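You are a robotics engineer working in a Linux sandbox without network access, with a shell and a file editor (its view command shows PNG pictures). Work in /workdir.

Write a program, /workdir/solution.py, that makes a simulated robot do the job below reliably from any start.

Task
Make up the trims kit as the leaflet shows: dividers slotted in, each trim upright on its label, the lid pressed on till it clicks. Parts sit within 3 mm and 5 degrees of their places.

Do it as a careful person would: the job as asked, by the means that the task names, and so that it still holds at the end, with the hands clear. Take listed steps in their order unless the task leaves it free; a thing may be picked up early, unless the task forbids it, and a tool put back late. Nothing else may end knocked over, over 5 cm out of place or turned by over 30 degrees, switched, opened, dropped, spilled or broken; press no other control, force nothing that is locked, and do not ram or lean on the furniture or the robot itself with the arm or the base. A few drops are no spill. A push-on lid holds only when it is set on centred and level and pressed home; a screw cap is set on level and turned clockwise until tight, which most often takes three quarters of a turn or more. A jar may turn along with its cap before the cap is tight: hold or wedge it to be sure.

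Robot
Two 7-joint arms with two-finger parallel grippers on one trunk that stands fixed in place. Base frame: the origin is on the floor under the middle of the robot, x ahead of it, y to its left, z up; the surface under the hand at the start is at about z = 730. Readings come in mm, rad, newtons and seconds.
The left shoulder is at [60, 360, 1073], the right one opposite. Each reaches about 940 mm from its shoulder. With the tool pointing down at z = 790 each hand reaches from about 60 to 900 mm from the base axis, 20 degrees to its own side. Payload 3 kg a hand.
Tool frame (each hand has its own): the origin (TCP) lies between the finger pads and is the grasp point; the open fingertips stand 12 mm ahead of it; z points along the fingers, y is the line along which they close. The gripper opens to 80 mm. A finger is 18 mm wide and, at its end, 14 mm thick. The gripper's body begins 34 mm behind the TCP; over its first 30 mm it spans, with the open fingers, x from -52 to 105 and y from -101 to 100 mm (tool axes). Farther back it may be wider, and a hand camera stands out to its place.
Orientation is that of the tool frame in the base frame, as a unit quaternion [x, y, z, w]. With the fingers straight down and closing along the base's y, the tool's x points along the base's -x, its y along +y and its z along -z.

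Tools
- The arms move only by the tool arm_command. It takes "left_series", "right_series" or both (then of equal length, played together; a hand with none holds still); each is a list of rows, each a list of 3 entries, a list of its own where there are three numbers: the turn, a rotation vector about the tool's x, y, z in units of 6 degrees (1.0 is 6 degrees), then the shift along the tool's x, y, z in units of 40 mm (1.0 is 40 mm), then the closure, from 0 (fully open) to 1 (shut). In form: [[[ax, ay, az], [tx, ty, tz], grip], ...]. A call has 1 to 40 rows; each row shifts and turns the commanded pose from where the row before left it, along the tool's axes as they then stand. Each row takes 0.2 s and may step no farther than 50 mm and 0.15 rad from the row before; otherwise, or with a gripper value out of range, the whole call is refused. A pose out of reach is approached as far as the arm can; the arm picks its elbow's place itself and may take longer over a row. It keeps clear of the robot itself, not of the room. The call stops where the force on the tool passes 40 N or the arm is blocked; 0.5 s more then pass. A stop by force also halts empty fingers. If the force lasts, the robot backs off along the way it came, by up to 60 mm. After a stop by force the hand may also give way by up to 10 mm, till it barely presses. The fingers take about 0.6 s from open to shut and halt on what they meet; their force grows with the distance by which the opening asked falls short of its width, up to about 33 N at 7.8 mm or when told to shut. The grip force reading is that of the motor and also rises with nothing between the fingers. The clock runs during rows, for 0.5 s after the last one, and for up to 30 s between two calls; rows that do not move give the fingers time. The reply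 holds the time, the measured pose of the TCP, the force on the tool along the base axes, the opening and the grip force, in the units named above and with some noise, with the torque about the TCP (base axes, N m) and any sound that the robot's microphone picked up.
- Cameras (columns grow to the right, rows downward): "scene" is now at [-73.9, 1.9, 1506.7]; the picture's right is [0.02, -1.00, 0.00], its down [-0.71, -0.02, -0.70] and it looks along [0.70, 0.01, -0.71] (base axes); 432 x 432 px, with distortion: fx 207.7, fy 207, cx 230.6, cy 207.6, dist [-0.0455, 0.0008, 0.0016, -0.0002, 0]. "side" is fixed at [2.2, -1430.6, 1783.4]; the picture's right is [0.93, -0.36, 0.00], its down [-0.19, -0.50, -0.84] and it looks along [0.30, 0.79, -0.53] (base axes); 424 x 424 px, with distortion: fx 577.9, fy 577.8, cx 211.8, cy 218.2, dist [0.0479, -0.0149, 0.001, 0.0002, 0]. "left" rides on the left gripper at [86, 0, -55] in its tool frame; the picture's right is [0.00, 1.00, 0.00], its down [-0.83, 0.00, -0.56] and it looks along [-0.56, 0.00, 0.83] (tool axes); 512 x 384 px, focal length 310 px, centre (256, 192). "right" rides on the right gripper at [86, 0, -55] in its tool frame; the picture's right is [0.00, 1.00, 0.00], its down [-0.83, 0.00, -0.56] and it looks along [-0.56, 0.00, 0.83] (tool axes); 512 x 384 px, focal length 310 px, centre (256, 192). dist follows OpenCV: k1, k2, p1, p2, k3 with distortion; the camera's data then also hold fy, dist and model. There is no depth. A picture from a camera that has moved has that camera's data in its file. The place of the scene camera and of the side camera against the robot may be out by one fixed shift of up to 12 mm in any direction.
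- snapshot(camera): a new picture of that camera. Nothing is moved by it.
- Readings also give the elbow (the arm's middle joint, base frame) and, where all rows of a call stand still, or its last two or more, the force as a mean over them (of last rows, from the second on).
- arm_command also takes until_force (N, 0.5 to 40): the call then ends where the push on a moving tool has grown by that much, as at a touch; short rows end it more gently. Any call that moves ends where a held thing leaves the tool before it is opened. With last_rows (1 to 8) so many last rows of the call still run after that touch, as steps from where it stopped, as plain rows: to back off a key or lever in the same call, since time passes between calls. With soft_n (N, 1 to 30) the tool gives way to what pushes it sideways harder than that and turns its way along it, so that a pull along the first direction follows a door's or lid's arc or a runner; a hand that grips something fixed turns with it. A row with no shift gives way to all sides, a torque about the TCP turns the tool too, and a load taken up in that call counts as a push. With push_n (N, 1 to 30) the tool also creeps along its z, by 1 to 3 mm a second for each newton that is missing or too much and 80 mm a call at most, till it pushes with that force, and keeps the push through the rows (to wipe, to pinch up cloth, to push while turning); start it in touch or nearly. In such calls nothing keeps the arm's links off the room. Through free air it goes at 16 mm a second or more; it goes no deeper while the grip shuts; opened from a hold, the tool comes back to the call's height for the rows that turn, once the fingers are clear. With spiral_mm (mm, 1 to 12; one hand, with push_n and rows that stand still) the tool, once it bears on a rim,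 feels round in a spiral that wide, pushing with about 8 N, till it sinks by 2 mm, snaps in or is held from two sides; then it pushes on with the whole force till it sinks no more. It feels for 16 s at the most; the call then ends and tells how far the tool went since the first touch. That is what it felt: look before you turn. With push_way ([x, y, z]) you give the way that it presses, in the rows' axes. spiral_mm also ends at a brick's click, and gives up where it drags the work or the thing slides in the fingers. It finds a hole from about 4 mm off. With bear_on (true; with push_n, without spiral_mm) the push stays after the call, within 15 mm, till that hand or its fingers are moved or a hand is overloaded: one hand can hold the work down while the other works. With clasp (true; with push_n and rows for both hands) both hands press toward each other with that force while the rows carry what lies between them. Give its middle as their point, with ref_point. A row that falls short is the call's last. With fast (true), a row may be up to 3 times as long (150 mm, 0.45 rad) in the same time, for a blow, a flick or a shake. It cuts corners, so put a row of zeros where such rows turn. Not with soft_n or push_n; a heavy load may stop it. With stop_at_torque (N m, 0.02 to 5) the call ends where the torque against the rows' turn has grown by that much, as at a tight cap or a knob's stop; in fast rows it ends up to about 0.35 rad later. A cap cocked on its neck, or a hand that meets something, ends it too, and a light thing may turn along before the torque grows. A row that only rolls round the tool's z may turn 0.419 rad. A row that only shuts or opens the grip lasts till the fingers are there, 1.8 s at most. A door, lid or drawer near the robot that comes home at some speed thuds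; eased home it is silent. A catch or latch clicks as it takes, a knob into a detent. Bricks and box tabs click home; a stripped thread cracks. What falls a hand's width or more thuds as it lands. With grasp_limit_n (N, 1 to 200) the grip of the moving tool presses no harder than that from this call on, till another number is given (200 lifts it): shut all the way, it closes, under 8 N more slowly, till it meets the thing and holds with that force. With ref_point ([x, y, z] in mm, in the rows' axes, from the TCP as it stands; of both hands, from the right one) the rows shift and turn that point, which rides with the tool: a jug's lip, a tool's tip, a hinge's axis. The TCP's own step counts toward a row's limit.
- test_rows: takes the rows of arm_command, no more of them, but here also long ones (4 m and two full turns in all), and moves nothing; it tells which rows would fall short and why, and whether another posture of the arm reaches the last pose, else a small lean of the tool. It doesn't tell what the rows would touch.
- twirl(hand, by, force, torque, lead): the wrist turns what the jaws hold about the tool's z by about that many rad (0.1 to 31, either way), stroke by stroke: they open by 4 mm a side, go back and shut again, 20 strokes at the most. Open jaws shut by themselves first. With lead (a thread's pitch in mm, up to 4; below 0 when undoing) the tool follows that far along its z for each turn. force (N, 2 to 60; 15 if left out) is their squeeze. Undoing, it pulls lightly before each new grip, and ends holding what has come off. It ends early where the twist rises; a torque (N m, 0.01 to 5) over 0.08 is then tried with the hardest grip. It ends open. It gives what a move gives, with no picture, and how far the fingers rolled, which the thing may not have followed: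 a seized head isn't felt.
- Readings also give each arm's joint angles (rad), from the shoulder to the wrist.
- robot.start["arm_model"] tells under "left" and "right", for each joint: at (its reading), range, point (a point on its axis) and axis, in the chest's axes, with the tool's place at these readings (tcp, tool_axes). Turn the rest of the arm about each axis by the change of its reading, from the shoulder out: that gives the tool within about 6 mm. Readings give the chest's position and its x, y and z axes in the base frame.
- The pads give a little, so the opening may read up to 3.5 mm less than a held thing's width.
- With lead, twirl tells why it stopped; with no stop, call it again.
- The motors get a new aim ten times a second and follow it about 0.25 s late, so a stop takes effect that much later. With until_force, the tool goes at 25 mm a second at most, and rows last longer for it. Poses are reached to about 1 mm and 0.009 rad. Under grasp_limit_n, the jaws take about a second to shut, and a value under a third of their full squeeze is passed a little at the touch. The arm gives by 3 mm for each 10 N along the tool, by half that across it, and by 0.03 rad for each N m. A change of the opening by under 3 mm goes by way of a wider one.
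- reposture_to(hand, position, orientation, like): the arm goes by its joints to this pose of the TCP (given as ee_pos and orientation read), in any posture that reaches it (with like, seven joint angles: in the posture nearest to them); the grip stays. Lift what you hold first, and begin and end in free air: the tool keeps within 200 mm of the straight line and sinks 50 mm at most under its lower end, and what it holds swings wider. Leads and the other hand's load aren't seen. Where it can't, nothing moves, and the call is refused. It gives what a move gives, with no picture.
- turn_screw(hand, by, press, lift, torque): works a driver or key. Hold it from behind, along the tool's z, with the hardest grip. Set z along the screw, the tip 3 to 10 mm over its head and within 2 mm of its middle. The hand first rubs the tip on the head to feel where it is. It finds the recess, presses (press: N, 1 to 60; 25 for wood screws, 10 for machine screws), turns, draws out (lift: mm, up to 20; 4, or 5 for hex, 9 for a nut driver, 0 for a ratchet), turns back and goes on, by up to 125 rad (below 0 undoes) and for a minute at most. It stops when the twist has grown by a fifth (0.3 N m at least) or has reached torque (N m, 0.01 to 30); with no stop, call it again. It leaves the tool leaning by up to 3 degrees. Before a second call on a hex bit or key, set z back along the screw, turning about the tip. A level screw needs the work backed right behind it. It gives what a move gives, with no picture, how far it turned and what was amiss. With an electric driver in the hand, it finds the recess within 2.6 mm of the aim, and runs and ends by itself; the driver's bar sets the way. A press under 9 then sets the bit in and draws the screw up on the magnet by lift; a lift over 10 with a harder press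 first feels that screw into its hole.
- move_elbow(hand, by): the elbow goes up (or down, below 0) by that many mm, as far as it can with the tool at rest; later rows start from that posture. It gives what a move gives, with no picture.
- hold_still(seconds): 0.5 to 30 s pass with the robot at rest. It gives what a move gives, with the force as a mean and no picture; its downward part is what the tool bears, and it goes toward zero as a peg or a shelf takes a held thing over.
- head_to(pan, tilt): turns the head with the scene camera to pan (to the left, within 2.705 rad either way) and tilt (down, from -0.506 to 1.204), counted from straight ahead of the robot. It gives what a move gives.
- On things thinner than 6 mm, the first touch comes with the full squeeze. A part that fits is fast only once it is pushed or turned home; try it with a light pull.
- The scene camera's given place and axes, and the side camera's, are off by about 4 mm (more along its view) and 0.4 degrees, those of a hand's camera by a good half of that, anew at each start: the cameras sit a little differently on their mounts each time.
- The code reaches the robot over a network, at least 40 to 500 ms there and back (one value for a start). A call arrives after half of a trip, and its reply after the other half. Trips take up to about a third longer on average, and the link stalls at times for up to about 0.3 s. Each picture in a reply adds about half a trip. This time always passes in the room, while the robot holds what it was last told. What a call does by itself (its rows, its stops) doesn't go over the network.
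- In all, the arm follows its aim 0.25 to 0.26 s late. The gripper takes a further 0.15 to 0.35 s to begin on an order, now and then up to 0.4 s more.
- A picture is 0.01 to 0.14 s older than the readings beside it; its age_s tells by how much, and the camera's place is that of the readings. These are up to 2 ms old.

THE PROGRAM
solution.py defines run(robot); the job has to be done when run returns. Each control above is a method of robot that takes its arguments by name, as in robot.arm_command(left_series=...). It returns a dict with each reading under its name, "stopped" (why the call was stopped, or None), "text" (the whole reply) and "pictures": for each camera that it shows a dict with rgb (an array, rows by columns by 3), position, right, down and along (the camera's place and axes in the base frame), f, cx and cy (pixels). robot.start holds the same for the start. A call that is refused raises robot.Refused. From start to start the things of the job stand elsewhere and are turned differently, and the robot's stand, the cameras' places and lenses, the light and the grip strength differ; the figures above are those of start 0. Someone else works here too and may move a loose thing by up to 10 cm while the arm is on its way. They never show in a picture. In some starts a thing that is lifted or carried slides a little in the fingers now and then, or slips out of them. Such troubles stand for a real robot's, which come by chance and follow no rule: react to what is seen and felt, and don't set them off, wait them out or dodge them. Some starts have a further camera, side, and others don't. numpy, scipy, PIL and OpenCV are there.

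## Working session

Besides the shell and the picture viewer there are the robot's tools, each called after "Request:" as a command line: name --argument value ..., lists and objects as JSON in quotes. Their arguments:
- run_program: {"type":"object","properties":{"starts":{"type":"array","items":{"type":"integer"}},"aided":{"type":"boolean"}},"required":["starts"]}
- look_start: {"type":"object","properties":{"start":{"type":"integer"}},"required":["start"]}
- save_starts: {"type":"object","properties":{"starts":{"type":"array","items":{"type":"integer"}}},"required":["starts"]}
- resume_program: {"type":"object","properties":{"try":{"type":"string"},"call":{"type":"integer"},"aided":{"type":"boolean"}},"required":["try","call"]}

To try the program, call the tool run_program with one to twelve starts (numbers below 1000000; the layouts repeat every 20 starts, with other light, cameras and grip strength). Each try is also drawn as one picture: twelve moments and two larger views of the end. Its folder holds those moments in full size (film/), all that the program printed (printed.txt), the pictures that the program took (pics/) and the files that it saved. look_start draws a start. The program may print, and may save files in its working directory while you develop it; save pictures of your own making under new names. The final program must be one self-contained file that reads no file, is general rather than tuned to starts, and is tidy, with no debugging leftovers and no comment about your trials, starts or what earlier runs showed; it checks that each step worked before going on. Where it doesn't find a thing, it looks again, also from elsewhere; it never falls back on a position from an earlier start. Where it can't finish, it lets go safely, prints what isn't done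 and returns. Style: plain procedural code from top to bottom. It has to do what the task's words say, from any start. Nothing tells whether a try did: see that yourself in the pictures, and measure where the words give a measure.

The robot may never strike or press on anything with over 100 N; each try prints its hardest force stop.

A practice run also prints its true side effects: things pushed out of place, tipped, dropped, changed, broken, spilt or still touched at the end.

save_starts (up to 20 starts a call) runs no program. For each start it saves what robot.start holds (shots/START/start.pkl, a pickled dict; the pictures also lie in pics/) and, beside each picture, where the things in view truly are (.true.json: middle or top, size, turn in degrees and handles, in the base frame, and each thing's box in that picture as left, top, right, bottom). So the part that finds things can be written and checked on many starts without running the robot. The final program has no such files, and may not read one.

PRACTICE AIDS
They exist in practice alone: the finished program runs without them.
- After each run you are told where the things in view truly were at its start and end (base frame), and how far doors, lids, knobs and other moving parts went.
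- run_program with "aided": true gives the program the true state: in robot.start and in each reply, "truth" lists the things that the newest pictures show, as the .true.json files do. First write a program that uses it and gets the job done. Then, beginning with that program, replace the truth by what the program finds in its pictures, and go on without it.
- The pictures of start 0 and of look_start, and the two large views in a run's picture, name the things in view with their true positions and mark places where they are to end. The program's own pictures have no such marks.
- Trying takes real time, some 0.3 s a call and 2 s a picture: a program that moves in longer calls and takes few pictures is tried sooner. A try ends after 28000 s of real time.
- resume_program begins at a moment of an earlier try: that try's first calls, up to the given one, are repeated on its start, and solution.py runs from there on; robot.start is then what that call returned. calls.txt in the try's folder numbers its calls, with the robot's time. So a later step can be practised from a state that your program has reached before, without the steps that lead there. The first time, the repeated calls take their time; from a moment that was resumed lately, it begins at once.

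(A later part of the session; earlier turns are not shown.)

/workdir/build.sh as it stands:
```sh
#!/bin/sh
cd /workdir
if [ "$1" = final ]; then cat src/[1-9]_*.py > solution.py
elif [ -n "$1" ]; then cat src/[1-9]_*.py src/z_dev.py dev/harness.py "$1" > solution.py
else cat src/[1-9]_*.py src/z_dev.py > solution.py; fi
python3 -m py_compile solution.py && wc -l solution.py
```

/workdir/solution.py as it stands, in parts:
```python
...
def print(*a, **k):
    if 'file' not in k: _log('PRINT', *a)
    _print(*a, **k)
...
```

Request:
run_program --starts '[199,181,182,183,185,186,187,191,193,194,195,197]' --aided true

```text
start 199: the program ran to its end; ended at 933 s after 506 calls; force stops 0; side effects: none; picture: runs/049_start199/film.png
truly, at the start (base frame, mm): trims case middle [751.0, -152.0, 756.0], turned -117.0 degrees; long divider middle [608.0, -455.0, 758.0], turned -90.0 degrees; short divider middle [641.0, -395.0, 758.0], turned -90.0 degrees; short divider middle [671.0, -515.0, 758.0], turned -90.0 degrees; short divider middle [701.0, -395.0, 758.0], turned -90.0 degrees; small white spool middle [797.0, 283.0, 757.0], turned 87.0 degrees; small red spool middle [809.0, -2.0, 744.0], turned 10.0 degrees; small blue spool middle [848.0, 156.0, 757.0], turned 35.0 degrees; needle tube middle [524.0, 108.0, 749.0], turned -113.0 degrees; elastic roll middle [847.0, 277.0, 753.0], turned 113.0 degrees; size label roll middle [485.0, 167.0, 745.0], turned -132.0 degrees; orange button pot middle [670.0, 123.0, 756.0], turned 137.0 degrees; press stud tin middle [505.0, 48.0, 744.0], turned 143.0 degrees; trims case lid middle [801.0, -455.0, 752.0], turned -90.0 degrees; small pink spool middle [628.0, 209.0, 757.0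], turned -90.0 degrees; purple button pot middle [703.0, 277.0, 756.0], turned -90.0 degrees
truly, at the end (base frame, mm): trims case middle [630.0, -164.0, 756.0], turned -115.0 degrees; long divider middle [630.0, -165.0, 756.0], turned -115.0 degrees; short divider middle [656.0, -109.0, 756.0], turned -25.0 degrees; short divider middle [630.0, -164.0, 756.0], turned -25.0 degrees; short divider middle [604.0, -220.0, 756.0], turned -25.0 degrees; small white spool middle [698.0, -96.0, 755.0], turned 41.0 degrees; small red spool middle [672.0, -152.0, 755.0], turned 50.0 degrees; small blue spool middle [649.0, -206.0, 755.0], turned 20.0 degrees; needle tube middle [623.0, -260.0, 755.0], turned -177.0 degrees; elastic roll middle [638.0, -67.0, 751.0], turned 114.0 degrees; size label roll middle [612.0, -122.0, 751.0], turned -132.0 degrees; orange button pot middle [587.0, -178.0, 754.0], turned 136.0 degrees; press stud tin middle [560.0, -232.0, 750.0], turned 142.0 degrees; trims case lid middle [630.0, -164.0, 789.0], turned -115.0 degrees; trims kit parts board middle [733.0, -455.0, 740.0], turned -90.0 degrees; purple button pot middle [703.0, 277.0, 756.0], turned -90.0 degrees
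The kit is made up and the lid has clicked on.

start 181: the program ran to its end; ended at 749 s after 414 calls; force stops 0; side effects: none; picture: runs/049_start181/film.png
truly, at the start (base frame, mm): trims case middle [678.0, -40.0, 756.0], turned -90.0 degrees; long divider middle [608.0, -355.0, 758.0], turned -90.0 degrees; short divider middle [641.0, -295.0, 758.0], turned -90.0 degrees; short divider middle [671.0, -415.0, 758.0], turned -90.0 degrees; short divider middle [701.0, -295.0, 758.0], turned -90.0 degrees; small white spool middle [477.0, -11.0, 749.0], turned 143.0 degrees; small red spool middle [900.0, 219.0, 744.0], turned 96.0 degrees; small blue spool middle [455.0, 289.0, 749.0], turned -62.0 degrees; needle tube middle [813.0, -42.0, 749.0], turned 152.0 degrees; elastic roll middle [729.0, 438.0, 745.0], turned -57.0 degrees; size label roll middle [793.0, 96.0, 745.0], turned 112.0 degrees; orange button pot middle [690.0, 195.0, 756.0], turned 93.0 degrees; press stud tin middle [548.0, -106.0, 744.0], turned 76.0 degrees; trims case lid middle [801.0, -355.0, 752.0], turned -90.0 degrees; small pink spool middle [609.0, 284.0, 757.0], turned -87.0 degrees; purple button pot middle [681.0, 355.0, 756.0], turned -87.0 degrees
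truly, at the end (base frame, mm): trims case middle [674.0, -43.0, 756.0], turned -90.0 degrees; long divider middle [674.0, -44.0, 756.0], turned -90.0 degrees; short divider middle [674.0, 17.0, 756.0], turned 0.0 degrees; short divider middle [674.0, -44.0, 756.0], turned 0.0 degrees; short divider middle [674.0, -104.0, 756.0], turned -180.0 degrees; small white spool middle [706.0, 49.0, 755.0], turned 169.0 degrees; small red spool middle [707.0, -12.0, 755.0], turned 159.0 degrees; small blue spool middle [708.0, -73.0, 755.0], turned -102.0 degrees; needle tube middle [707.0, -135.0, 755.0], turned 83.0 degrees; elastic roll middle [639.0, 49.0, 751.0], turned -63.0 degrees; size label roll middle [640.0, -12.0, 751.0], turned 92.0 degrees; orange button pot middle [640.0, -74.0, 754.0], turned 103.0 degrees; press stud tin middle [639.0, -136.0, 750.0], turned 55.0 degrees; trims case lid middle [674.0, -43.0, 789.0], turned -90.0 degrees; small pink spool middle [609.0, 284.0, 757.0], turned -87.0 degrees; purple button pot middle [681.0, 355.0, 756.0], turned -87.0 degrees
The kit is made up and the lid has clicked on.

start 182: the program ran to its end; ended at 818 s after 495 calls; force stops 0; side effects: none; picture: runs/049_start182/film.png
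truly, at the start (base frame, mm): trims case middle [693.0, -205.0, 756.0], turned 22.0 degrees; long divider middle [608.0, -505.0, 758.0], turned -90.0 degrees; short divider middle [641.0, -445.0, 758.0], turned -90.0 degrees; short divider middle [671.0, -565.0, 758.0], turned -90.0 degrees; short divider middle [701.0, -445.0, 758.0], turned -90.0 degrees; small white spool middle [824.0, 95.0, 757.0], turned -92.0 degrees; small red spool middle [568.0, -51.0, 749.0], turned 7.0 degrees; small blue spool middle [866.0, 171.0, 757.0], turned -63.0 degrees; needle tube middle [557.0, 31.0, 741.0], turned -91.0 degrees; elastic roll middle [472.0, 51.0, 745.0], turned 22.0 degrees; size label roll middle [782.0, -4.0, 753.0], turned -179.0 degrees; orange button pot middle [760.0, 190.0, 756.0], turned 170.0 degrees; press stud tin middle [508.0, -115.0, 744.0], turned 104.0 degrees; trims case lid middle [879.0, -567.0, 752.0], turned -6.0 degrees
truly, at the end (base frame, mm): trims case middle [688.0, -200.0, 756.0], turned 21.0 degrees; long divider middle [687.0, -200.0, 756.0], turned -159.0 degrees; short divider middle [630.0, -222.0, 756.0], turned -69.0 degrees; short divider middle [688.0, -200.0, 756.0], turned -69.0 degrees; short divider middle [745.0, -178.0, 756.0], turned -68.0 degrees; small white spool middle [590.0, -203.0, 755.0], turned -136.0 degrees; small red spool middle [647.0, -179.0, 755.0], turned -7.0 degrees; small blue spool middle [703.0, -157.0, 755.0], turned -45.0 degrees; needle tube middle [760.0, -135.0, 755.0], turned 170.0 degrees; elastic roll middle [614.0, -266.0, 751.0], turned -8.0 degrees; size label roll middle [672.0, -243.0, 751.0], turned 122.0 degrees; orange button pot middle [729.0, -221.0, 754.0], turned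 112.0 degrees; press stud tin middle [785.0, -198.0, 750.0], turned 105.0 degrees; trims case lid middle [688.0, -200.0, 789.0], turned 21.0 degrees; trims kit parts board middle [733.0, -505.0, 740.0], turned -90.0 degrees
the short divider caught on the case; trying again
The kit is made up and the lid has clicked on.

start 183: the program ran to its end; ended at 662 s after 416 calls; force stops 0; side effects: none; picture: runs/049_start183/film.png
truly, at the start (base frame, mm): trims case middle [711.0, -88.0, 756.0], turned -174.0 degrees; long divider middle [608.0, -355.0, 758.0], turned -90.0 degrees; short divider middle [641.0, -295.0, 758.0], turned -90.0 degrees; short divider middle [671.0, -415.0, 758.0], turned -90.0 degrees; short divider middle [701.0, -295.0, 758.0], turned -90.0 degrees; small white spool middle [821.0, 293.0, 757.0], turned -7.0 degrees; small red spool middle [440.0, 339.0, 749.0], turned -109.0 degrees; small blue spool middle [804.0, 77.0, 749.0], turned -90.0 degrees; needle tube middle [768.0, 182.0, 757.0], turned 168.0 degrees; elastic roll middle [897.0, 250.0, 745.0], turned -47.0 degrees; size label roll middle [618.0, 461.0, 745.0], turned 63.0 degrees; orange button pot middle [495.0, 172.0, 748.0], turned -166.0 degrees; press stud tin middle [563.0, 94.0, 744.0], turned 115.0 degrees; trims case lid middle [801.0, -355.0, 752.0], turned -90.0 degrees; small pink spool middle [628.0, 309.0, 757.0], turned -90.0 degrees; trims kit parts board middle [733.0, -355.0, 740.0], turned -90.0 degrees
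truly, at the end (base frame, mm): trims case middle [613.0, -121.0, 756.0], turned -173.0 degrees; long divider middle [612.0, -121.0, 756.0], turned -174.0 degrees; short divider middle [673.0, -114.0, 756.0], turned -84.0 degrees; short divider middle [612.0, -121.0, 756.0], turned -83.0 degrees; short divider middle [552.0, -128.0, 756.0], turned -83.0 degrees; small white spool middle [707.0, -144.0, 755.0], turned -50.0 degrees; small red spool middle [647.0, -150.0, 755.0], turned 177.0 degrees; small blue spool middle [585.0, -156.0, 755.0], turned -149.0 degrees; needle tube middle [526.0, -165.0, 755.0], turned 94.0 degrees; elastic roll middle [700.0, -76.0, 751.0], turned -34.0 degrees; size label roll middle [639.0, -84.0, 751.0], turned 60.0 degrees; orange button pot middle [579.0, -90.0, 754.0], turned 149.0 degrees; press stud tin middle [517.0, -98.0, 750.0], turned 86.0 degrees; trims case lid middle [613.0, -121.0, 789.0], turned -173.0 degrees; small pink spool middle [628.0, 309.0, 757.0], turned -90.0 degrees; purple button pot middle [703.0, 377.0, 756.0], turned -90.0 degrees
The kit is made up and the lid has clicked on.

start 185: the program ran to its end; ended at 761 s after 456 calls; force stops 0; side effects: none; picture: runs/049_start185/film.png
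truly, at the start (base frame, mm): trims case middle [727.0, -210.0, 756.0], turned -90.0 degrees; long divider middle [658.0, -505.0, 758.0], turned -90.0 degrees; short divider middle [691.0, -445.0, 758.0], turned -90.0 degrees; short divider middle [721.0, -565.0, 758.0], turned -90.0 degrees; short divider middle [751.0, -445.0, 758.0], turned -90.0 degrees; small white spool middle [869.0, -146.0, 749.0], turned -54.0 degrees; small red spool middle [491.0, 48.0, 749.0], turned 89.0 degrees; small blue spool middle [800.0, 106.0, 757.0], turned -8.0 degrees; needle tube middle [615.0, -217.0, 749.0], turned 122.0 degrees; elastic roll middle [850.0, -210.0, 745.0], turned -42.0 degrees; size label roll middle [587.0, 185.0, 745.0], turned 82.0 degrees; orange button pot middle [661.0, -24.0, 752.0], turned -26.0 degrees; press stud tin middle [675.0, 334.0, 744.0], turned -87.0 degrees; trims case lid middle [851.0, -505.0, 752.0], turned -90.0 degrees; small pink spool middle [678.0, 159.0, 757.0], turned -90.0 degrees; purple button pot middle [753.0, 227.0, 756.0], turned -90.0 degrees
truly, at the end (base frame, mm): trims case middle [724.0, -212.0, 756.0], turned -90.0 degrees; long divider middle [725.0, -213.0, 756.0], turned -90.0 degrees; short divider middle [725.0, -152.0, 756.0], turned -180.0 degrees; short divider middle [725.0, -212.0, 756.0], turned -180.0 degrees; short divider middle [725.0, -273.0, 756.0], turned 180.0 degrees; small white spool middle [759.0, -121.0, 755.0], turned -94.0 degrees; small red spool middle [759.0, -182.0, 755.0], turned 65.0 degrees; small blue spool middle [757.0, -243.0, 755.0], turned -17.0 degrees; needle tube middle [759.0, -305.0, 755.0], turned 157.0 degrees; elastic roll middle [690.0, -121.0, 751.0],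 turned -68.0 degrees; size label roll middle [691.0, -183.0, 751.0], turned 42.0 degrees; orange button pot middle [691.0, -243.0, 754.0], turned -13.0 degrees; press stud tin middle [691.0, -304.0, 750.0], turned -112.0 degrees; trims case lid middle [724.0, -212.0, 789.0], turned -90.0 degrees; trims kit parts board middle [783.0, -505.0, 740.0], turned -90.0 degrees
The kit is made up and the lid has clicked on.

start 186: the program ran to its end; ended at 808 s after 426 calls; force stops 0; side effects: none; picture: runs/049_start186/film.png
truly, at the start (base frame, mm): trims case middle [428.0, -88.0, 756.0], turned -10.0 degrees; long divider middle [558.0, -405.0, 758.0], turned -90.0 degrees; short divider middle [591.0, -345.0, 758.0], turned -90.0 degrees; short divider middle [621.0, -465.0, 758.0], turned -90.0 degrees; short divider middle [651.0, -345.0, 758.0], turned -90.0 degrees; small white spool middle [450.0, 228.0, 749.0], turned 79.0 degrees; small red spool middle [601.0, 422.0, 749.0], turned 109.0 degrees; small blue spool middle [421.0, 124.0, 749.0], turned 103.0 degrees; needle tube middle [481.0, 33.0, 749.0], turned 2.0 degrees; elastic roll middle [526.0, 285.0, 750.0], turned -20.0 degrees; size label roll middle [821.0, 195.0, 753.0], turned -67.0 degrees; orange button pot middle [733.0, 375.0, 752.0], turned 86.0 degrees; press stud tin middle [764.0, 104.0, 752.0], turned 135.0 degrees; trims case lid middle [817.0, -437.0, 752.0], turned -20.0 degrees; small pink spool middle [578.0, 259.0, 757.0], turned -90.0 degrees; purple button pot middle [653.0, 327.0, 756.0], turned -90.0 degrees
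truly, at the end (base frame, mm): trims case middle [426.0, -87.0, 756.0], turned -11.0 degrees; long divider middle [426.0, -86.0, 756.0], turned -11.0 degrees; short divider middle [366.0, -75.0, 756.0], turned -100.0 degrees; short divider middle [426.0, -86.0, 756.0], turned -101.0 degrees; short divider middle [486.0, -98.0, 756.0], turned -100.0 degrees; small white spool middle [341.0, -36.0, 755.0], turned 89.0 degrees; small red spool middle [402.0, -48.0, 755.0], turned 89.0 degrees; small blue spool middle [462.0, -60.0, 755.0], turned 46.0 degrees; needle tube middle [522.0, -71.0, 755.0], turned -50.0 degrees; elastic roll middle [329.0, -103.0, 751.0], turned 10.0 degrees; size label roll middle [390.0, -115.0, 751.0], turned -174.0 degrees; orange button pot middle [449.0, -126.0, 754.0], turned 22.0 degrees; press stud tin middle [509.0, -136.0, 750.0], turned 145.0 degrees; trims case lid middle [426.0, -87.0, 789.0], turned -11.0 degrees; trims kit parts board middle [683.0, -405.0, 740.0], turned -90.0 degrees; purple button pot middle [653.0, 327.0, 756.0], turned -90.0 degrees
the fingers did not close on the blue spool; trying again
The kit is made up and the lid has clicked on.

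start 187: the program ran to its end; ended at 637 s after 406 calls; force stops 0; side effects: none; picture: runs/049_start187/film.png
truly, at the start (base frame, mm): trims case middle [643.0, -93.0, 756.0], turned -82.0 degrees; long divider middle [558.0, -405.0, 758.0], turned -90.0 degrees; short divider middle [591.0, -345.0, 758.0], turned -90.0 degrees; short divider middle [621.0, -465.0, 758.0], turned -90.0 degrees; short divider middle [651.0, -345.0, 758.0], turned -90.0 degrees; small white spool middle [564.0, 47.0, 744.0], turned 7.0 degrees; small red spool middle [489.0, 393.0, 749.0], turned -19.0 degrees; small blue spool middle [741.0, 134.0, 757.0], turned -171.0 degrees; needle tube middle [501.0, -94.0, 749.0], turned -67.0 degrees; elastic roll middle [552.0, 182.0, 753.0], turned 102.0 degrees; size label roll middle [444.0, -194.0, 745.0], turned 40.0 degrees; orange button pot middle [431.0, 125.0, 748.0], turned 1.0 degrees; press stud tin middle [623.0, 258.0, 752.0], turned -94.0 degrees; trims case lid middle [751.0, -405.0, 752.0], turned -90.0 degrees; small pink spool middle [578.0, 259.0, 757.0], turned -90.0 degrees; purple button pot middle [653.0, 327.0, 756.0], turned -90.0 degrees
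truly, at the end (base frame, mm): trims case middle [640.0, -100.0, 756.0], turned -82.0 degrees; long divider middle [641.0, -100.0, 756.0], turned -82.0 degrees; short divider middle [632.0, -39.0, 756.0], turned -173.0 degrees; short divider middle [640.0, -100.0, 756.0], turned -173.0 degrees; short divider middle [648.0, -160.0, 756.0], turned -172.0 degrees; small white spool middle [661.0, -5.0, 755.0], turned 137.0 degrees; small red spool middle [670.0, -65.0, 755.0], turned -17.0 degrees; small blue spool middle [679.0, -125.0, 755.0], turned -153.0 degrees; needle tube middle [686.0, -187.0, 755.0], turned -85.0 degrees; elastic roll middle [595.0, -13.0, 751.0], turned 55.0 degrees; size label roll middle [603.0, -75.0, 751.0], turned 23.0 degrees; orange button pot middle [611.0, -135.0, 754.0], turned -46.0 degrees; press stud tin middle [618.0, -195.0, 750.0], turned -151.0 degrees; trims case lid middle [640.0, -100.0, 789.0], turned -82.0 degrees; trims kit parts board middle [683.0, -405.0, 740.0], turned -90.0 degrees; purple button pot middle [653.0, 327.0, 756.0], turned -90.0 degrees
the long divider caught on the case; trying again
The kit is made up and the lid has clicked on.

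start 191: the program ran to its end; ended at 600 s after 366 calls; force stops 0; side effects: none; picture: runs/049_start191/film.png
truly, at the start (base frame, mm): trims case middle [489.0, -190.0, 756.0], turned -22.0 degrees; long divider middle [558.0, -505.0, 758.0], turned -90.0 degrees; short divider middle [591.0, -445.0, 758.0], turned -90.0 degrees; short divider middle [621.0, -565.0, 758.0], turned -90.0 degrees; short divider middle [651.0, -445.0, 758.0], turned -90.0 degrees; small white spool middle [517.0, 306.0, 749.0], turned 8.0 degrees; small red spool middle [620.0, 304.0, 749.0], turned -118.0 degrees; small blue spool middle [470.0, 40.0, 749.0], turned 118.0 degrees; needle tube middle [612.0, 99.0, 757.0], turned 32.0 degrees; elastic roll middle [814.0, 180.0, 753.0], turned -78.0 degrees; size label roll middle [463.0, -37.0, 745.0], turned 102.0 degrees; orange button pot middle [779.0, -155.0, 748.0], turned -12.0 degrees; press stud tin middle [780.0, 49.0, 752.0], turned -85.0 degrees; trims case lid middle [751.0, -505.0, 752.0], turned -90.0 degrees; small pink spool middle [578.0, 159.0, 757.0], turned -90.0 degrees; purple button pot middle [653.0, 227.0, 756.0], turned -90.0 degrees
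truly, at the end (base frame, mm): trims case middle [485.0, -192.0, 756.0], turned -21.0 degrees; long divider middle [484.0, -191.0, 756.0], turned -21.0 degrees; short divider middle [428.0, -170.0, 756.0], turned -111.0 degrees; short divider middle [484.0, -192.0, 756.0], turned -111.0 degrees; short divider middle [542.0, -213.0, 756.0], turned -111.0 degrees; small white spool middle [410.0, -128.0, 755.0], turned 8.0 degrees; small red spool middle [467.0, -150.0, 755.0], turned -135.0 degrees; small blue spool middle [524.0, -173.0, 755.0], turned 34.0 degrees; needle tube middle [582.0, -194.0, 755.0], turned -24.0 degrees; elastic roll middle [387.0, -191.0, 751.0], turned -94.0 degrees; size label roll middle [443.0, -212.0, 751.0], turned 40.0 degrees; orange button pot middle [501.0, -234.0, 754.0], turned -23.0 degrees; press stud tin middle [557.0, -256.0, 750.0], turned -155.0 degrees; trims case lid middle [485.0, -192.0, 789.0], turned -21.0 degrees; trims kit parts board middle [683.0, -505.0, 740.0], turned -90.0 degrees; purple button pot middle [653.0, 227.0, 756.0], turned -90.0 degrees
The kit is made up and the lid has clicked on.

start 193: the program ran to its end; ended at 684 s after 395 calls; force stops 0; side effects: none; picture: runs/049_start193/film.png
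truly, at the start (base frame, mm): trims case middle [658.0, 11.0, 756.0], turned -38.0 degrees; long divider middle [558.0, -305.0, 758.0], turned -90.0 degrees; short divider middle [591.0, -245.0, 758.0], turned -90.0 degrees; short divider middle [621.0, -365.0, 758.0], turned -90.0 degrees; short divider middle [651.0, -245.0, 758.0], turned -90.0 degrees; small white spool middle [724.0, 148.0, 744.0], turned -14.0 degrees; small red spool middle [643.0, 565.0, 749.0], turned -135.0 degrees; small blue spool middle [365.0, 233.0, 749.0], turned 165.0 degrees; needle tube middle [696.0, 309.0, 757.0], turned -73.0 degrees; elastic roll middle [739.0, 426.0, 753.0], turned -167.0 degrees; size label roll middle [472.0, 132.0, 745.0], turned -20.0 degrees; orange button pot middle [483.0, 192.0, 748.0], turned -82.0 degrees; press stud tin middle [451.0, 289.0, 744.0], turned -167.0 degrees; trims case lid middle [814.0, -371.0, 750.0], turned -159.0 degrees; small pink spool middle [578.0, 359.0, 757.0], turned -90.0 degrees; purple button pot middle [653.0, 427.0, 756.0], turned -90.0 degrees
truly, at the end (base frame, mm): trims case middle [652.0, 9.0, 756.0], turned -38.0 degrees; long divider middle [653.0, 9.0, 756.0], turned -38.0 degrees; short divider middle [605.0, 47.0, 756.0], turned -128.0 degrees; short divider middle [653.0, 9.0, 756.0], turned -128.0 degrees; short divider middle [701.0, -29.0, 756.0], turned -128.0 degrees; small white spool middle [602.0, 93.0, 755.0], turned -152.0 degrees; small red spool middle [649.0, 54.0, 755.0], turned 177.0 degrees; small blue spool middle [697.0, 17.0, 755.0], turned 162.0 degrees; needle tube middle [746.0, -22.0, 755.0], turned -106.0 degrees; elastic roll middle [560.0, 41.0, 751.0], turned 160.0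 degrees; size label roll middle [608.0, 2.0, 751.0], turned -22.0 degrees; orange button pot middle [655.0, -36.0, 754.0], turned -86.0 degrees; press stud tin middle [703.0, -74.0, 750.0], turned 176.0 degrees; trims case lid middle [652.0, 9.0, 789.0], turned -38.0 degrees; small pink spool middle [578.0, 359.0, 757.0], turned -90.0 degrees; purple button pot middle [653.0, 427.0, 756.0], turned -90.0 degrees
The kit is made up and the lid has clicked on.

start 194: the program ran to its end; ended at 715 s after 429 calls; force stops 0; side effects: none; picture: runs/049_start194/film.png
truly, at the start (base frame, mm): trims case middle [724.0, 82.0, 756.0], turned 37.0 degrees; long divider middle [612.0, -295.0, 758.0], turned -90.0 degrees; short divider middle [646.0, -235.0, 758.0], turned -90.0 degrees; short divider middle [675.0, -355.0, 758.0], turned -90.0 degrees; short divider middle [706.0, -236.0, 758.0], turned -90.0 degrees; small white spool middle [877.0, 304.0, 757.0], turned 137.0 degrees; small red spool middle [521.0, 204.0, 749.0], turned -125.0 degrees; small blue spool middle [807.0, 362.0, 757.0], turned -55.0 degrees; needle tube middle [590.0, 572.0, 749.0], turned -3.0 degrees; elastic roll middle [453.0, 259.0, 745.0], turned -11.0 degrees; size label roll middle [497.0, 33.0, 745.0], turned -41.0 degrees; orange button pot middle [398.0, 298.0, 748.0], turned 91.0 degrees; press stud tin middle [716.0, 312.0, 752.0], turned -14.0 degrees; trims case lid middle [805.0, -297.0, 752.0], turned -90.0 degrees; small pink spool middle [628.0, 409.0, 757.0], turned -90.0 degrees; trims kit parts board middle [737.0, -296.0, 740.0], turned -90.0 degrees
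truly, at the end (base frame, mm): trims case middle [651.0, 23.0, 756.0], turned 36.0 degrees; long divider middle [650.0, 23.0, 756.0], turned -144.0 degrees; short divider middle [601.0, -12.0, 756.0], turned -54.0 degrees; short divider middle [650.0, 23.0, 756.0], turned -54.0 degrees; short divider middle [700.0, 60.0, 756.0], turned -54.0 degrees; small white spool middle [557.0, -3.0, 755.0], turned 92.0 degrees; small red spool middle [606.0, 33.0, 755.0], turned -154.0 degrees; small blue spool middle [656.0, 68.0, 755.0], turned -116.0 degrees; needle tube middle [704.0, 104.0, 755.0], turned -92.0 degrees; elastic roll middle [596.0, -58.0, 751.0], turned -56.0 degrees; size label roll middle [645.0, -24.0, 751.0], turned -100.0 degrees; orange button pot middle [695.0, 14.0, 754.0], turned 47.0 degrees; press stud tin middle [744.0, 51.0, 750.0], turned -59.0 degrees; trims case lid middle [651.0, 23.0, 789.0], turned -144.0 degrees; small pink spool middle [628.0, 409.0, 757.0], turned -90.0 degrees; blue jersey middle [492.0, -740.0, 752.0]
the short divider caught on the case; trying again
The kit is made up and the lid has clicked on.

start 195: the program ran to its end; ended at 680 s after 373 calls; force stops 0; side effects: none; picture: runs/049_start195/film.png
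truly, at the start (base frame, mm): trims case middle [458.0, -80.0, 756.0], turned 22.0 degrees; long divider middle [558.0, -355.0, 758.0], turned -90.0 degrees; short divider middle [591.0, -295.0, 758.0], turned -90.0 degrees; short divider middle [621.0, -415.0, 758.0], turned -90.0 degrees; short divider middle [651.0, -295.0, 758.0], turned -90.0 degrees; small white spool middle [471.0, 232.0, 749.0], turned 25.0 degrees; small red spool middle [565.0, 223.0, 757.0], turned 145.0 degrees; small blue spool middle [795.0, -19.0, 749.0], turned 134.0 degrees; needle tube middle [666.0, -122.0, 749.0], turned 95.0 degrees; elastic roll middle [519.0, 152.0, 745.0], turned 97.0 degrees; size label roll middle [785.0, 75.0, 745.0], turned -62.0 degrees; orange button pot middle [773.0, -81.0, 748.0], turned -18.0 degrees; press stud tin middle [726.0, -173.0, 744.0], turned -2.0 degrees; trims case lid middle [775.0, -413.0, 752.0], turned 100.0 degrees; small pink spool middle [578.0, 309.0, 757.0], turned -90.0 degrees; trims kit parts board middle [683.0, 275.0, 734.0], turned -90.0 degrees
truly, at the end (base frame, mm): trims case middle [451.0, -81.0, 756.0], turned 21.0 degrees; long divider middle [451.0, -81.0, 756.0], turned -159.0 degrees; short divider middle [394.0, -103.0, 756.0], turned -69.0 degrees; short divider middle [451.0, -81.0, 756.0], turned -69.0 degrees; short divider middle [508.0, -59.0, 756.0], turned -69.0 degrees; small white spool middle [355.0, -83.0, 755.0], turned -17.0 degrees; small red spool middle [411.0, -61.0, 755.0], turned 85.0 degrees; small blue spool middle [467.0, -39.0, 755.0], turned 76.0 degrees; needle tube middle [524.0, -15.0, 755.0], turned 81.0 degrees; elastic roll middle [378.0, -147.0, 751.0], turned 53.0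 degrees; size label roll middle [434.0, -123.0, 751.0], turned -151.0 degrees; orange button pot middle [491.0, -101.0, 754.0], turned -2.0 degrees; press stud tin middle [549.0, -80.0, 750.0], turned -1.0 degrees; trims case lid middle [451.0, -81.0, 789.0], turned 21.0 degrees; small pink spool middle [578.0, 309.0, 757.0], turned -90.0 degrees; purple button pot middle [653.0, 377.0, 756.0], turned -90.0 degrees
The kit is made up and the lid has clicked on.

start 197: the program ran to its end; ended at 700 s after 436 calls; force stops 0; side effects: none; picture: runs/049_start197/film.png
truly, at the start (base frame, mm): trims case middle [636.0, -81.0, 756.0], turned -91.0 degrees; long divider middle [558.0, -405.0, 758.0], turned -90.0 degrees; short divider middle [591.0, -345.0, 758.0], turned -90.0 degrees; short divider middle [621.0, -465.0, 758.0], turned -90.0 degrees; short divider middle [651.0, -345.0, 758.0], turned -90.0 degrees; small white spool middle [501.0, 57.0, 749.0], turned -127.0 degrees; small red spool middle [464.0, 283.0, 749.0], turned -121.0 degrees; small blue spool middle [767.0, 314.0, 757.0], turned -157.0 degrees; needle tube middle [792.0, -10.0, 749.0], turned -26.0 degrees; elastic roll middle [477.0, 172.0, 745.0], turned -72.0 degrees; size label roll middle [431.0, 110.0, 745.0], turned -69.0 degrees; orange button pot middle [754.0, 116.0, 756.0], turned 112.0 degrees; press stud tin middle [793.0, 207.0, 752.0], turned 163.0 degrees; trims case lid middle [800.0, -472.0, 750.0], turned 79.0 degrees; small pink spool middle [570.0, 289.0, 757.0], turned -93.0 degrees; purple button pot middle [648.0, 353.0, 756.0], turned -93.0 degrees
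truly, at the end (base frame, mm): trims case middle [631.0, -84.0, 756.0], turned -91.0 degrees; long divider middle [631.0, -84.0, 756.0], turned -91.0 degrees; short divider middle [632.0, -23.0, 756.0], turned -1.0 degrees; short divider middle [631.0, -84.0, 756.0], turned -1.0 degrees; short divider middle [629.0, -145.0, 756.0], turned 179.0 degrees; small white spool middle [666.0, 7.0, 755.0], turned -91.0 degrees; small red spool middle [664.0, -55.0, 755.0], turned -113.0 degrees; small blue spool middle [664.0, -115.0, 755.0], turned -156.0 degrees; needle tube middle [664.0, -176.0, 755.0], turned -67.0 degrees; elastic roll middle [600.0, 9.0, 751.0], turned -66.0 degrees; size label roll middle [598.0, -52.0, 751.0], turned -46.0 degrees; orange button pot middle [596.0, -115.0, 754.0], turned 135.0 degrees; press stud tin middle [594.0, -175.0, 750.0], turned 92.0 degrees; trims case lid middle [631.0, -84.0, 789.0], turned 89.0 degrees; small pink spool middle [570.0, 289.0, 757.0], turned -93.0 degrees; purple button pot middle [648.0, 353.0, 756.0], turned -93.0 degrees
the blue spool slipped out of the fingers; trying again
The kit is made up and the lid has clicked on.
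```

```bash
cd /workdir; grep RESULT runs/049*/log.txt | sed -E 's/ +/ /g' | cut -c6-150; cat > dev/unused.py <<'EOF'
import ast,re,glob,collections
src=''.join(open(f).read() for f in sorted(glob.glob('/workdir/src/[1-9]_*.py')))
t=ast.parse(src)
loads=collections.Counter(n.id for n in ast.walk(t) if isinstance(n,ast.Name) and isinstance(n.ctx,ast.Load))
for n in t.body:
    names=[n.name] if isinstance(n,(ast.FunctionDef,ast.ClassDef)) else [x.id for x in ast.walk(n) if isinstance(x,ast.Name) and isinstance(x.ctx,ast.Store)]
    for m in names:
        if not loads[m]: print('unused global',m)
    if isinstance(n,ast.FunctionDef):
        l={x.id for x in ast.walk(n) if isinstance(x,ast.Name) and isinstance(x.ctx,ast.Load)}
        for m in {x.id for x in ast.walk(n) if isinstance(x,ast.Name) and isinstance(x.ctx,ast.Store)}|{a.arg for a in n.args.args}:
            if m not in l and m!='_': print('unused',n.name,m)
print('longest line',max(map(len,src.split('\n'))))
EOF
python3 dev/unused.py; ./build.sh final; grep -nE "open\(|pickle|truth|import os|start [0-9]" solution.py; cp solution.py backup/final_050.py
```

```text
049_start181/log.txt: 749 RESULT OK [(1.9, 0, 'white spool'), (1.7, 0, 'press stud tin'), (1.3, 0, 'elastic roll')] tilt 0
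049_start182/log.txt: 818 RESULT OK [(1.5, 0, 'elastic roll'), (1.3, 0, 'needle tube'), (1.2, 0, 'white spool')] tilt 0
049_start183/log.txt: 662 RESULT OK [(2.6, 0, 'blue spool'), (1.1, 0, 'red spool'), (1.0, 0, 'white spool')] tilt 0
049_start185/log.txt: 761 RESULT OK [(1.8, 0, 'needle tube'), (1.7, 0, 'size label roll'), (1.4, 0, 'white spool')] tilt 1
049_start186/log.txt: 808 RESULT OK [(1.5, 0, 'press stud tin'), (1.4, 0, 'white spool'), (1.0, 0, 'short divider')] tilt 0
049_start187/log.txt: 637 RESULT OK [(1.7, 0, 'blue spool'), (1.0, 0, 'size label roll'), (1.0, 0, 'long divider')] tilt 0
049_start191/log.txt: 599 RESULT OK [(2.3, 0, 'blue spool'), (1.7, 0, 'red spool'), (1.6, 0, 'size label roll')] tilt 0
049_start193/log.txt: 683 RESULT BAD [(1.6, 0, 'elastic roll'), (1.3, 0, 'short divider'), (1.3, 0, 'needle tube')] tilt 180
049_start194/log.txt: 715 RESULT OK [(2.3, 0, 'size label roll'), (1.5, 0, 'short divider'), (1.4, 0, 'elastic roll')] tilt 0
049_start195/log.txt: 680 RESULT OK [(1.7, 0, 'white spool'), (1.2, 0, 'needle tube'), (1.1, 0, 'size label roll')] tilt 0
049_start197/log.txt: 700 RESULT OK [(1.6, 0, 'red spool'), (1.5, 0, 'press stud tin'), (1.3, 0, 'orange button pot')] tilt 0
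049_start199/log.txt: 932 RESULT OK [(2.1, 0, 'red spool'), (1.7, 0, 'needle tube'), (1.6, 0, 'white spool')] tilt 0
unused lid_grasps job
unused global run
longest line 147
1892 solution.py
```

```bash
cd /workdir; grep -E "white spool|see board" runs/049_start193/log.txt | sed -E 's/array//g; s/ +/ /g; s/cpu.*//' | cut -c1-190; echo; for r in runs/0[34]*_start{13,33,53,73,93,113,133,153}; do [ -f $r/log.txt ] && { echo $r; grep -E "see white spool|RESULT" $r/log.txt | sed -E 's/array//g; s/ +/ /g' | (head -2; tail -1) | cut -c1-170; }; done 2>/dev/null | tail -12
```

```text
 62 see board [1, 2] True [682.9 325.2 734. ] tilt 0 yaw 0.0 ['e1.06 t0.89 s3.44', 'e0.97 t0.80 s3.01'] ERR [-0.1 0.2 0. ] tilt 0 yaw -90.0
 62 see board [1, 2] True [ 683.1 -304.9 734. ] tilt 0 yaw 0.0 ['e0.97 t0.80 s3.01', 'e0.46 t0.79 s3.12'] ERR [ 0.1 0.1 -6. ] tilt 0 yaw -90.0
 62 see white spool [1, 2] True [723.2 147.6 744. ] tilt 90 yaw 75.4 ['e0.68 t0.53 s1.90', 'e0.70 t0.52 s1.89'] ERR [-0.8 -0.4 0. ] tilt 90 yaw -14.0
 356 PLACE_TRIM white spool 
 362 see white spool [36] True [769.3 88.7 744. ] tilt 90 yaw -112.4 ['e0.90 t0.44 s0.50', 'e0.91 t0.45 s0.50'] ERR [ 0.3 -0.3 0. ] tilt 90 yaw 157.0
 368 see white spool [37] True [769.3 89.3 744. ] tilt 90 yaw -112.9 ['e1.10 t0.47 s0.44', 'e1.17 t0.47 s0.44'] ERR [0.3 0.3 0. ] tilt 90 yaw 157.0
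 379 held white spool ENDWISE 37.5 [ 0.3 0. 12.1] pitch 51.5
 394 PLACE_TRIM white spool 
 400 see white spool [40] True [489.6 -85.9 744. ] tilt 90 yaw 0.1 ['e0.95 t0.52 s0.50', 'e0.98 t0.52 s0.47'] ERR [-0.4 0.1 0. ] tilt 90 yaw 90.0
 412 held white spool 26.5 [ 5.3 0. 13.5] pitch 45.1
 429 PLACE_TRIM white spool 
 435 see white spool [43] True [425.7 -27.6 749. ] tilt 0 yaw -30.0 ['e0.92 t0.63 s0.70', 'e0.96 t0.63 s0.70'] ERR [0.7 0.4 0. ] tilt 180 yaw -163.0
 440 see white spool [44] True [425.2 -28.2 749. ] tilt 0 yaw -30.0 ['e0.89 t0.63 s0.70', 'e0.92 t0.63 s0.70'] ERR [ 0.2 -0.2 0. ] tilt 180 yaw -163.0
 453 held white spool 26.4 [-0. -0. 19.6] pitch -0.2
 472 off white spool [46] [0.3 0.4 0. ] ERR [0.4 0.4 0. ] tilt 180 yaw -152.0
 627 off white spool [59] [-0.2 0.9 0. ] ERR [0.1 0.3 0. ] tilt 180 yaw -152.0

runs/038_start93
 58 see white spool [1, 2] True [723.7 147.1 744. ] tilt 90 yaw 75.3 ['e0.73 t0.56 s1.85', 'e0.74 t0.56 s1.84'] ERR [-0.3 0.1 0. ] tilt 90 yaw -14.0
 405 see white spool [41] True [724. 147.9 744. ] tilt 90 yaw -104.7 ['e0.80 t0.59 s0.70', 'e0.87 t0.59 s0.70'] ERR [0. 0.9 0. ] tilt 90 yaw -14.0
runs/039_start113
 59 see white spool [1, 2] True [723.5 147.5 744. ] tilt 90 yaw 76.1 ['e0.62 t0.45 s1.80', 'e0.56 t0.41 s1.70'] ERR [-0.5 -0.5 0. ] tilt 90 yaw -14.0
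 482 see white spool [48] True [723.6 147.8 744. ] tilt 90 yaw -104.2 ['e0.79 t0.61 s0.70', 'e0.85 t0.61 s0.70'] ERR [-0.4 -0.2 0. ] tilt 90 yaw -14.0
runs/042_start133
 60 see white spool [1, 2] True [724.1 148.1 744. ] tilt 90 yaw 76.5 ['e0.73 t0.49 s1.82', 'e0.74 t0.48 s1.83'] ERR [0.1 1.1 0. ] tilt 90 yaw -14.0
 394 see white spool [39] True [723.9 147.2 744. ] tilt 90 yaw -104.4 ['e0.88 t0.58 s0.70', 'e0.91 t0.58 s0.70'] ERR [-0.1 0.2 0. ] tilt 90 yaw -14.0
runs/044_start153
 57 see white spool [1, 2] True [723.8 147.4 744. ] tilt 90 yaw 76.2 ['e0.76 t0.48 s1.95', 'e0.77 t0.48 s1.95'] ERR [-0.2 0.4 0. ] tilt 90 yaw -14.0
 371 see white spool [38] True [723.8 147.6 744. ] tilt 90 yaw -104.2 ['e0.91 t0.59 s0.70', 'e0.95 t0.59 s0.70'] ERR [-0.2 0.6 0. ] tilt 90 yaw -14.0
```

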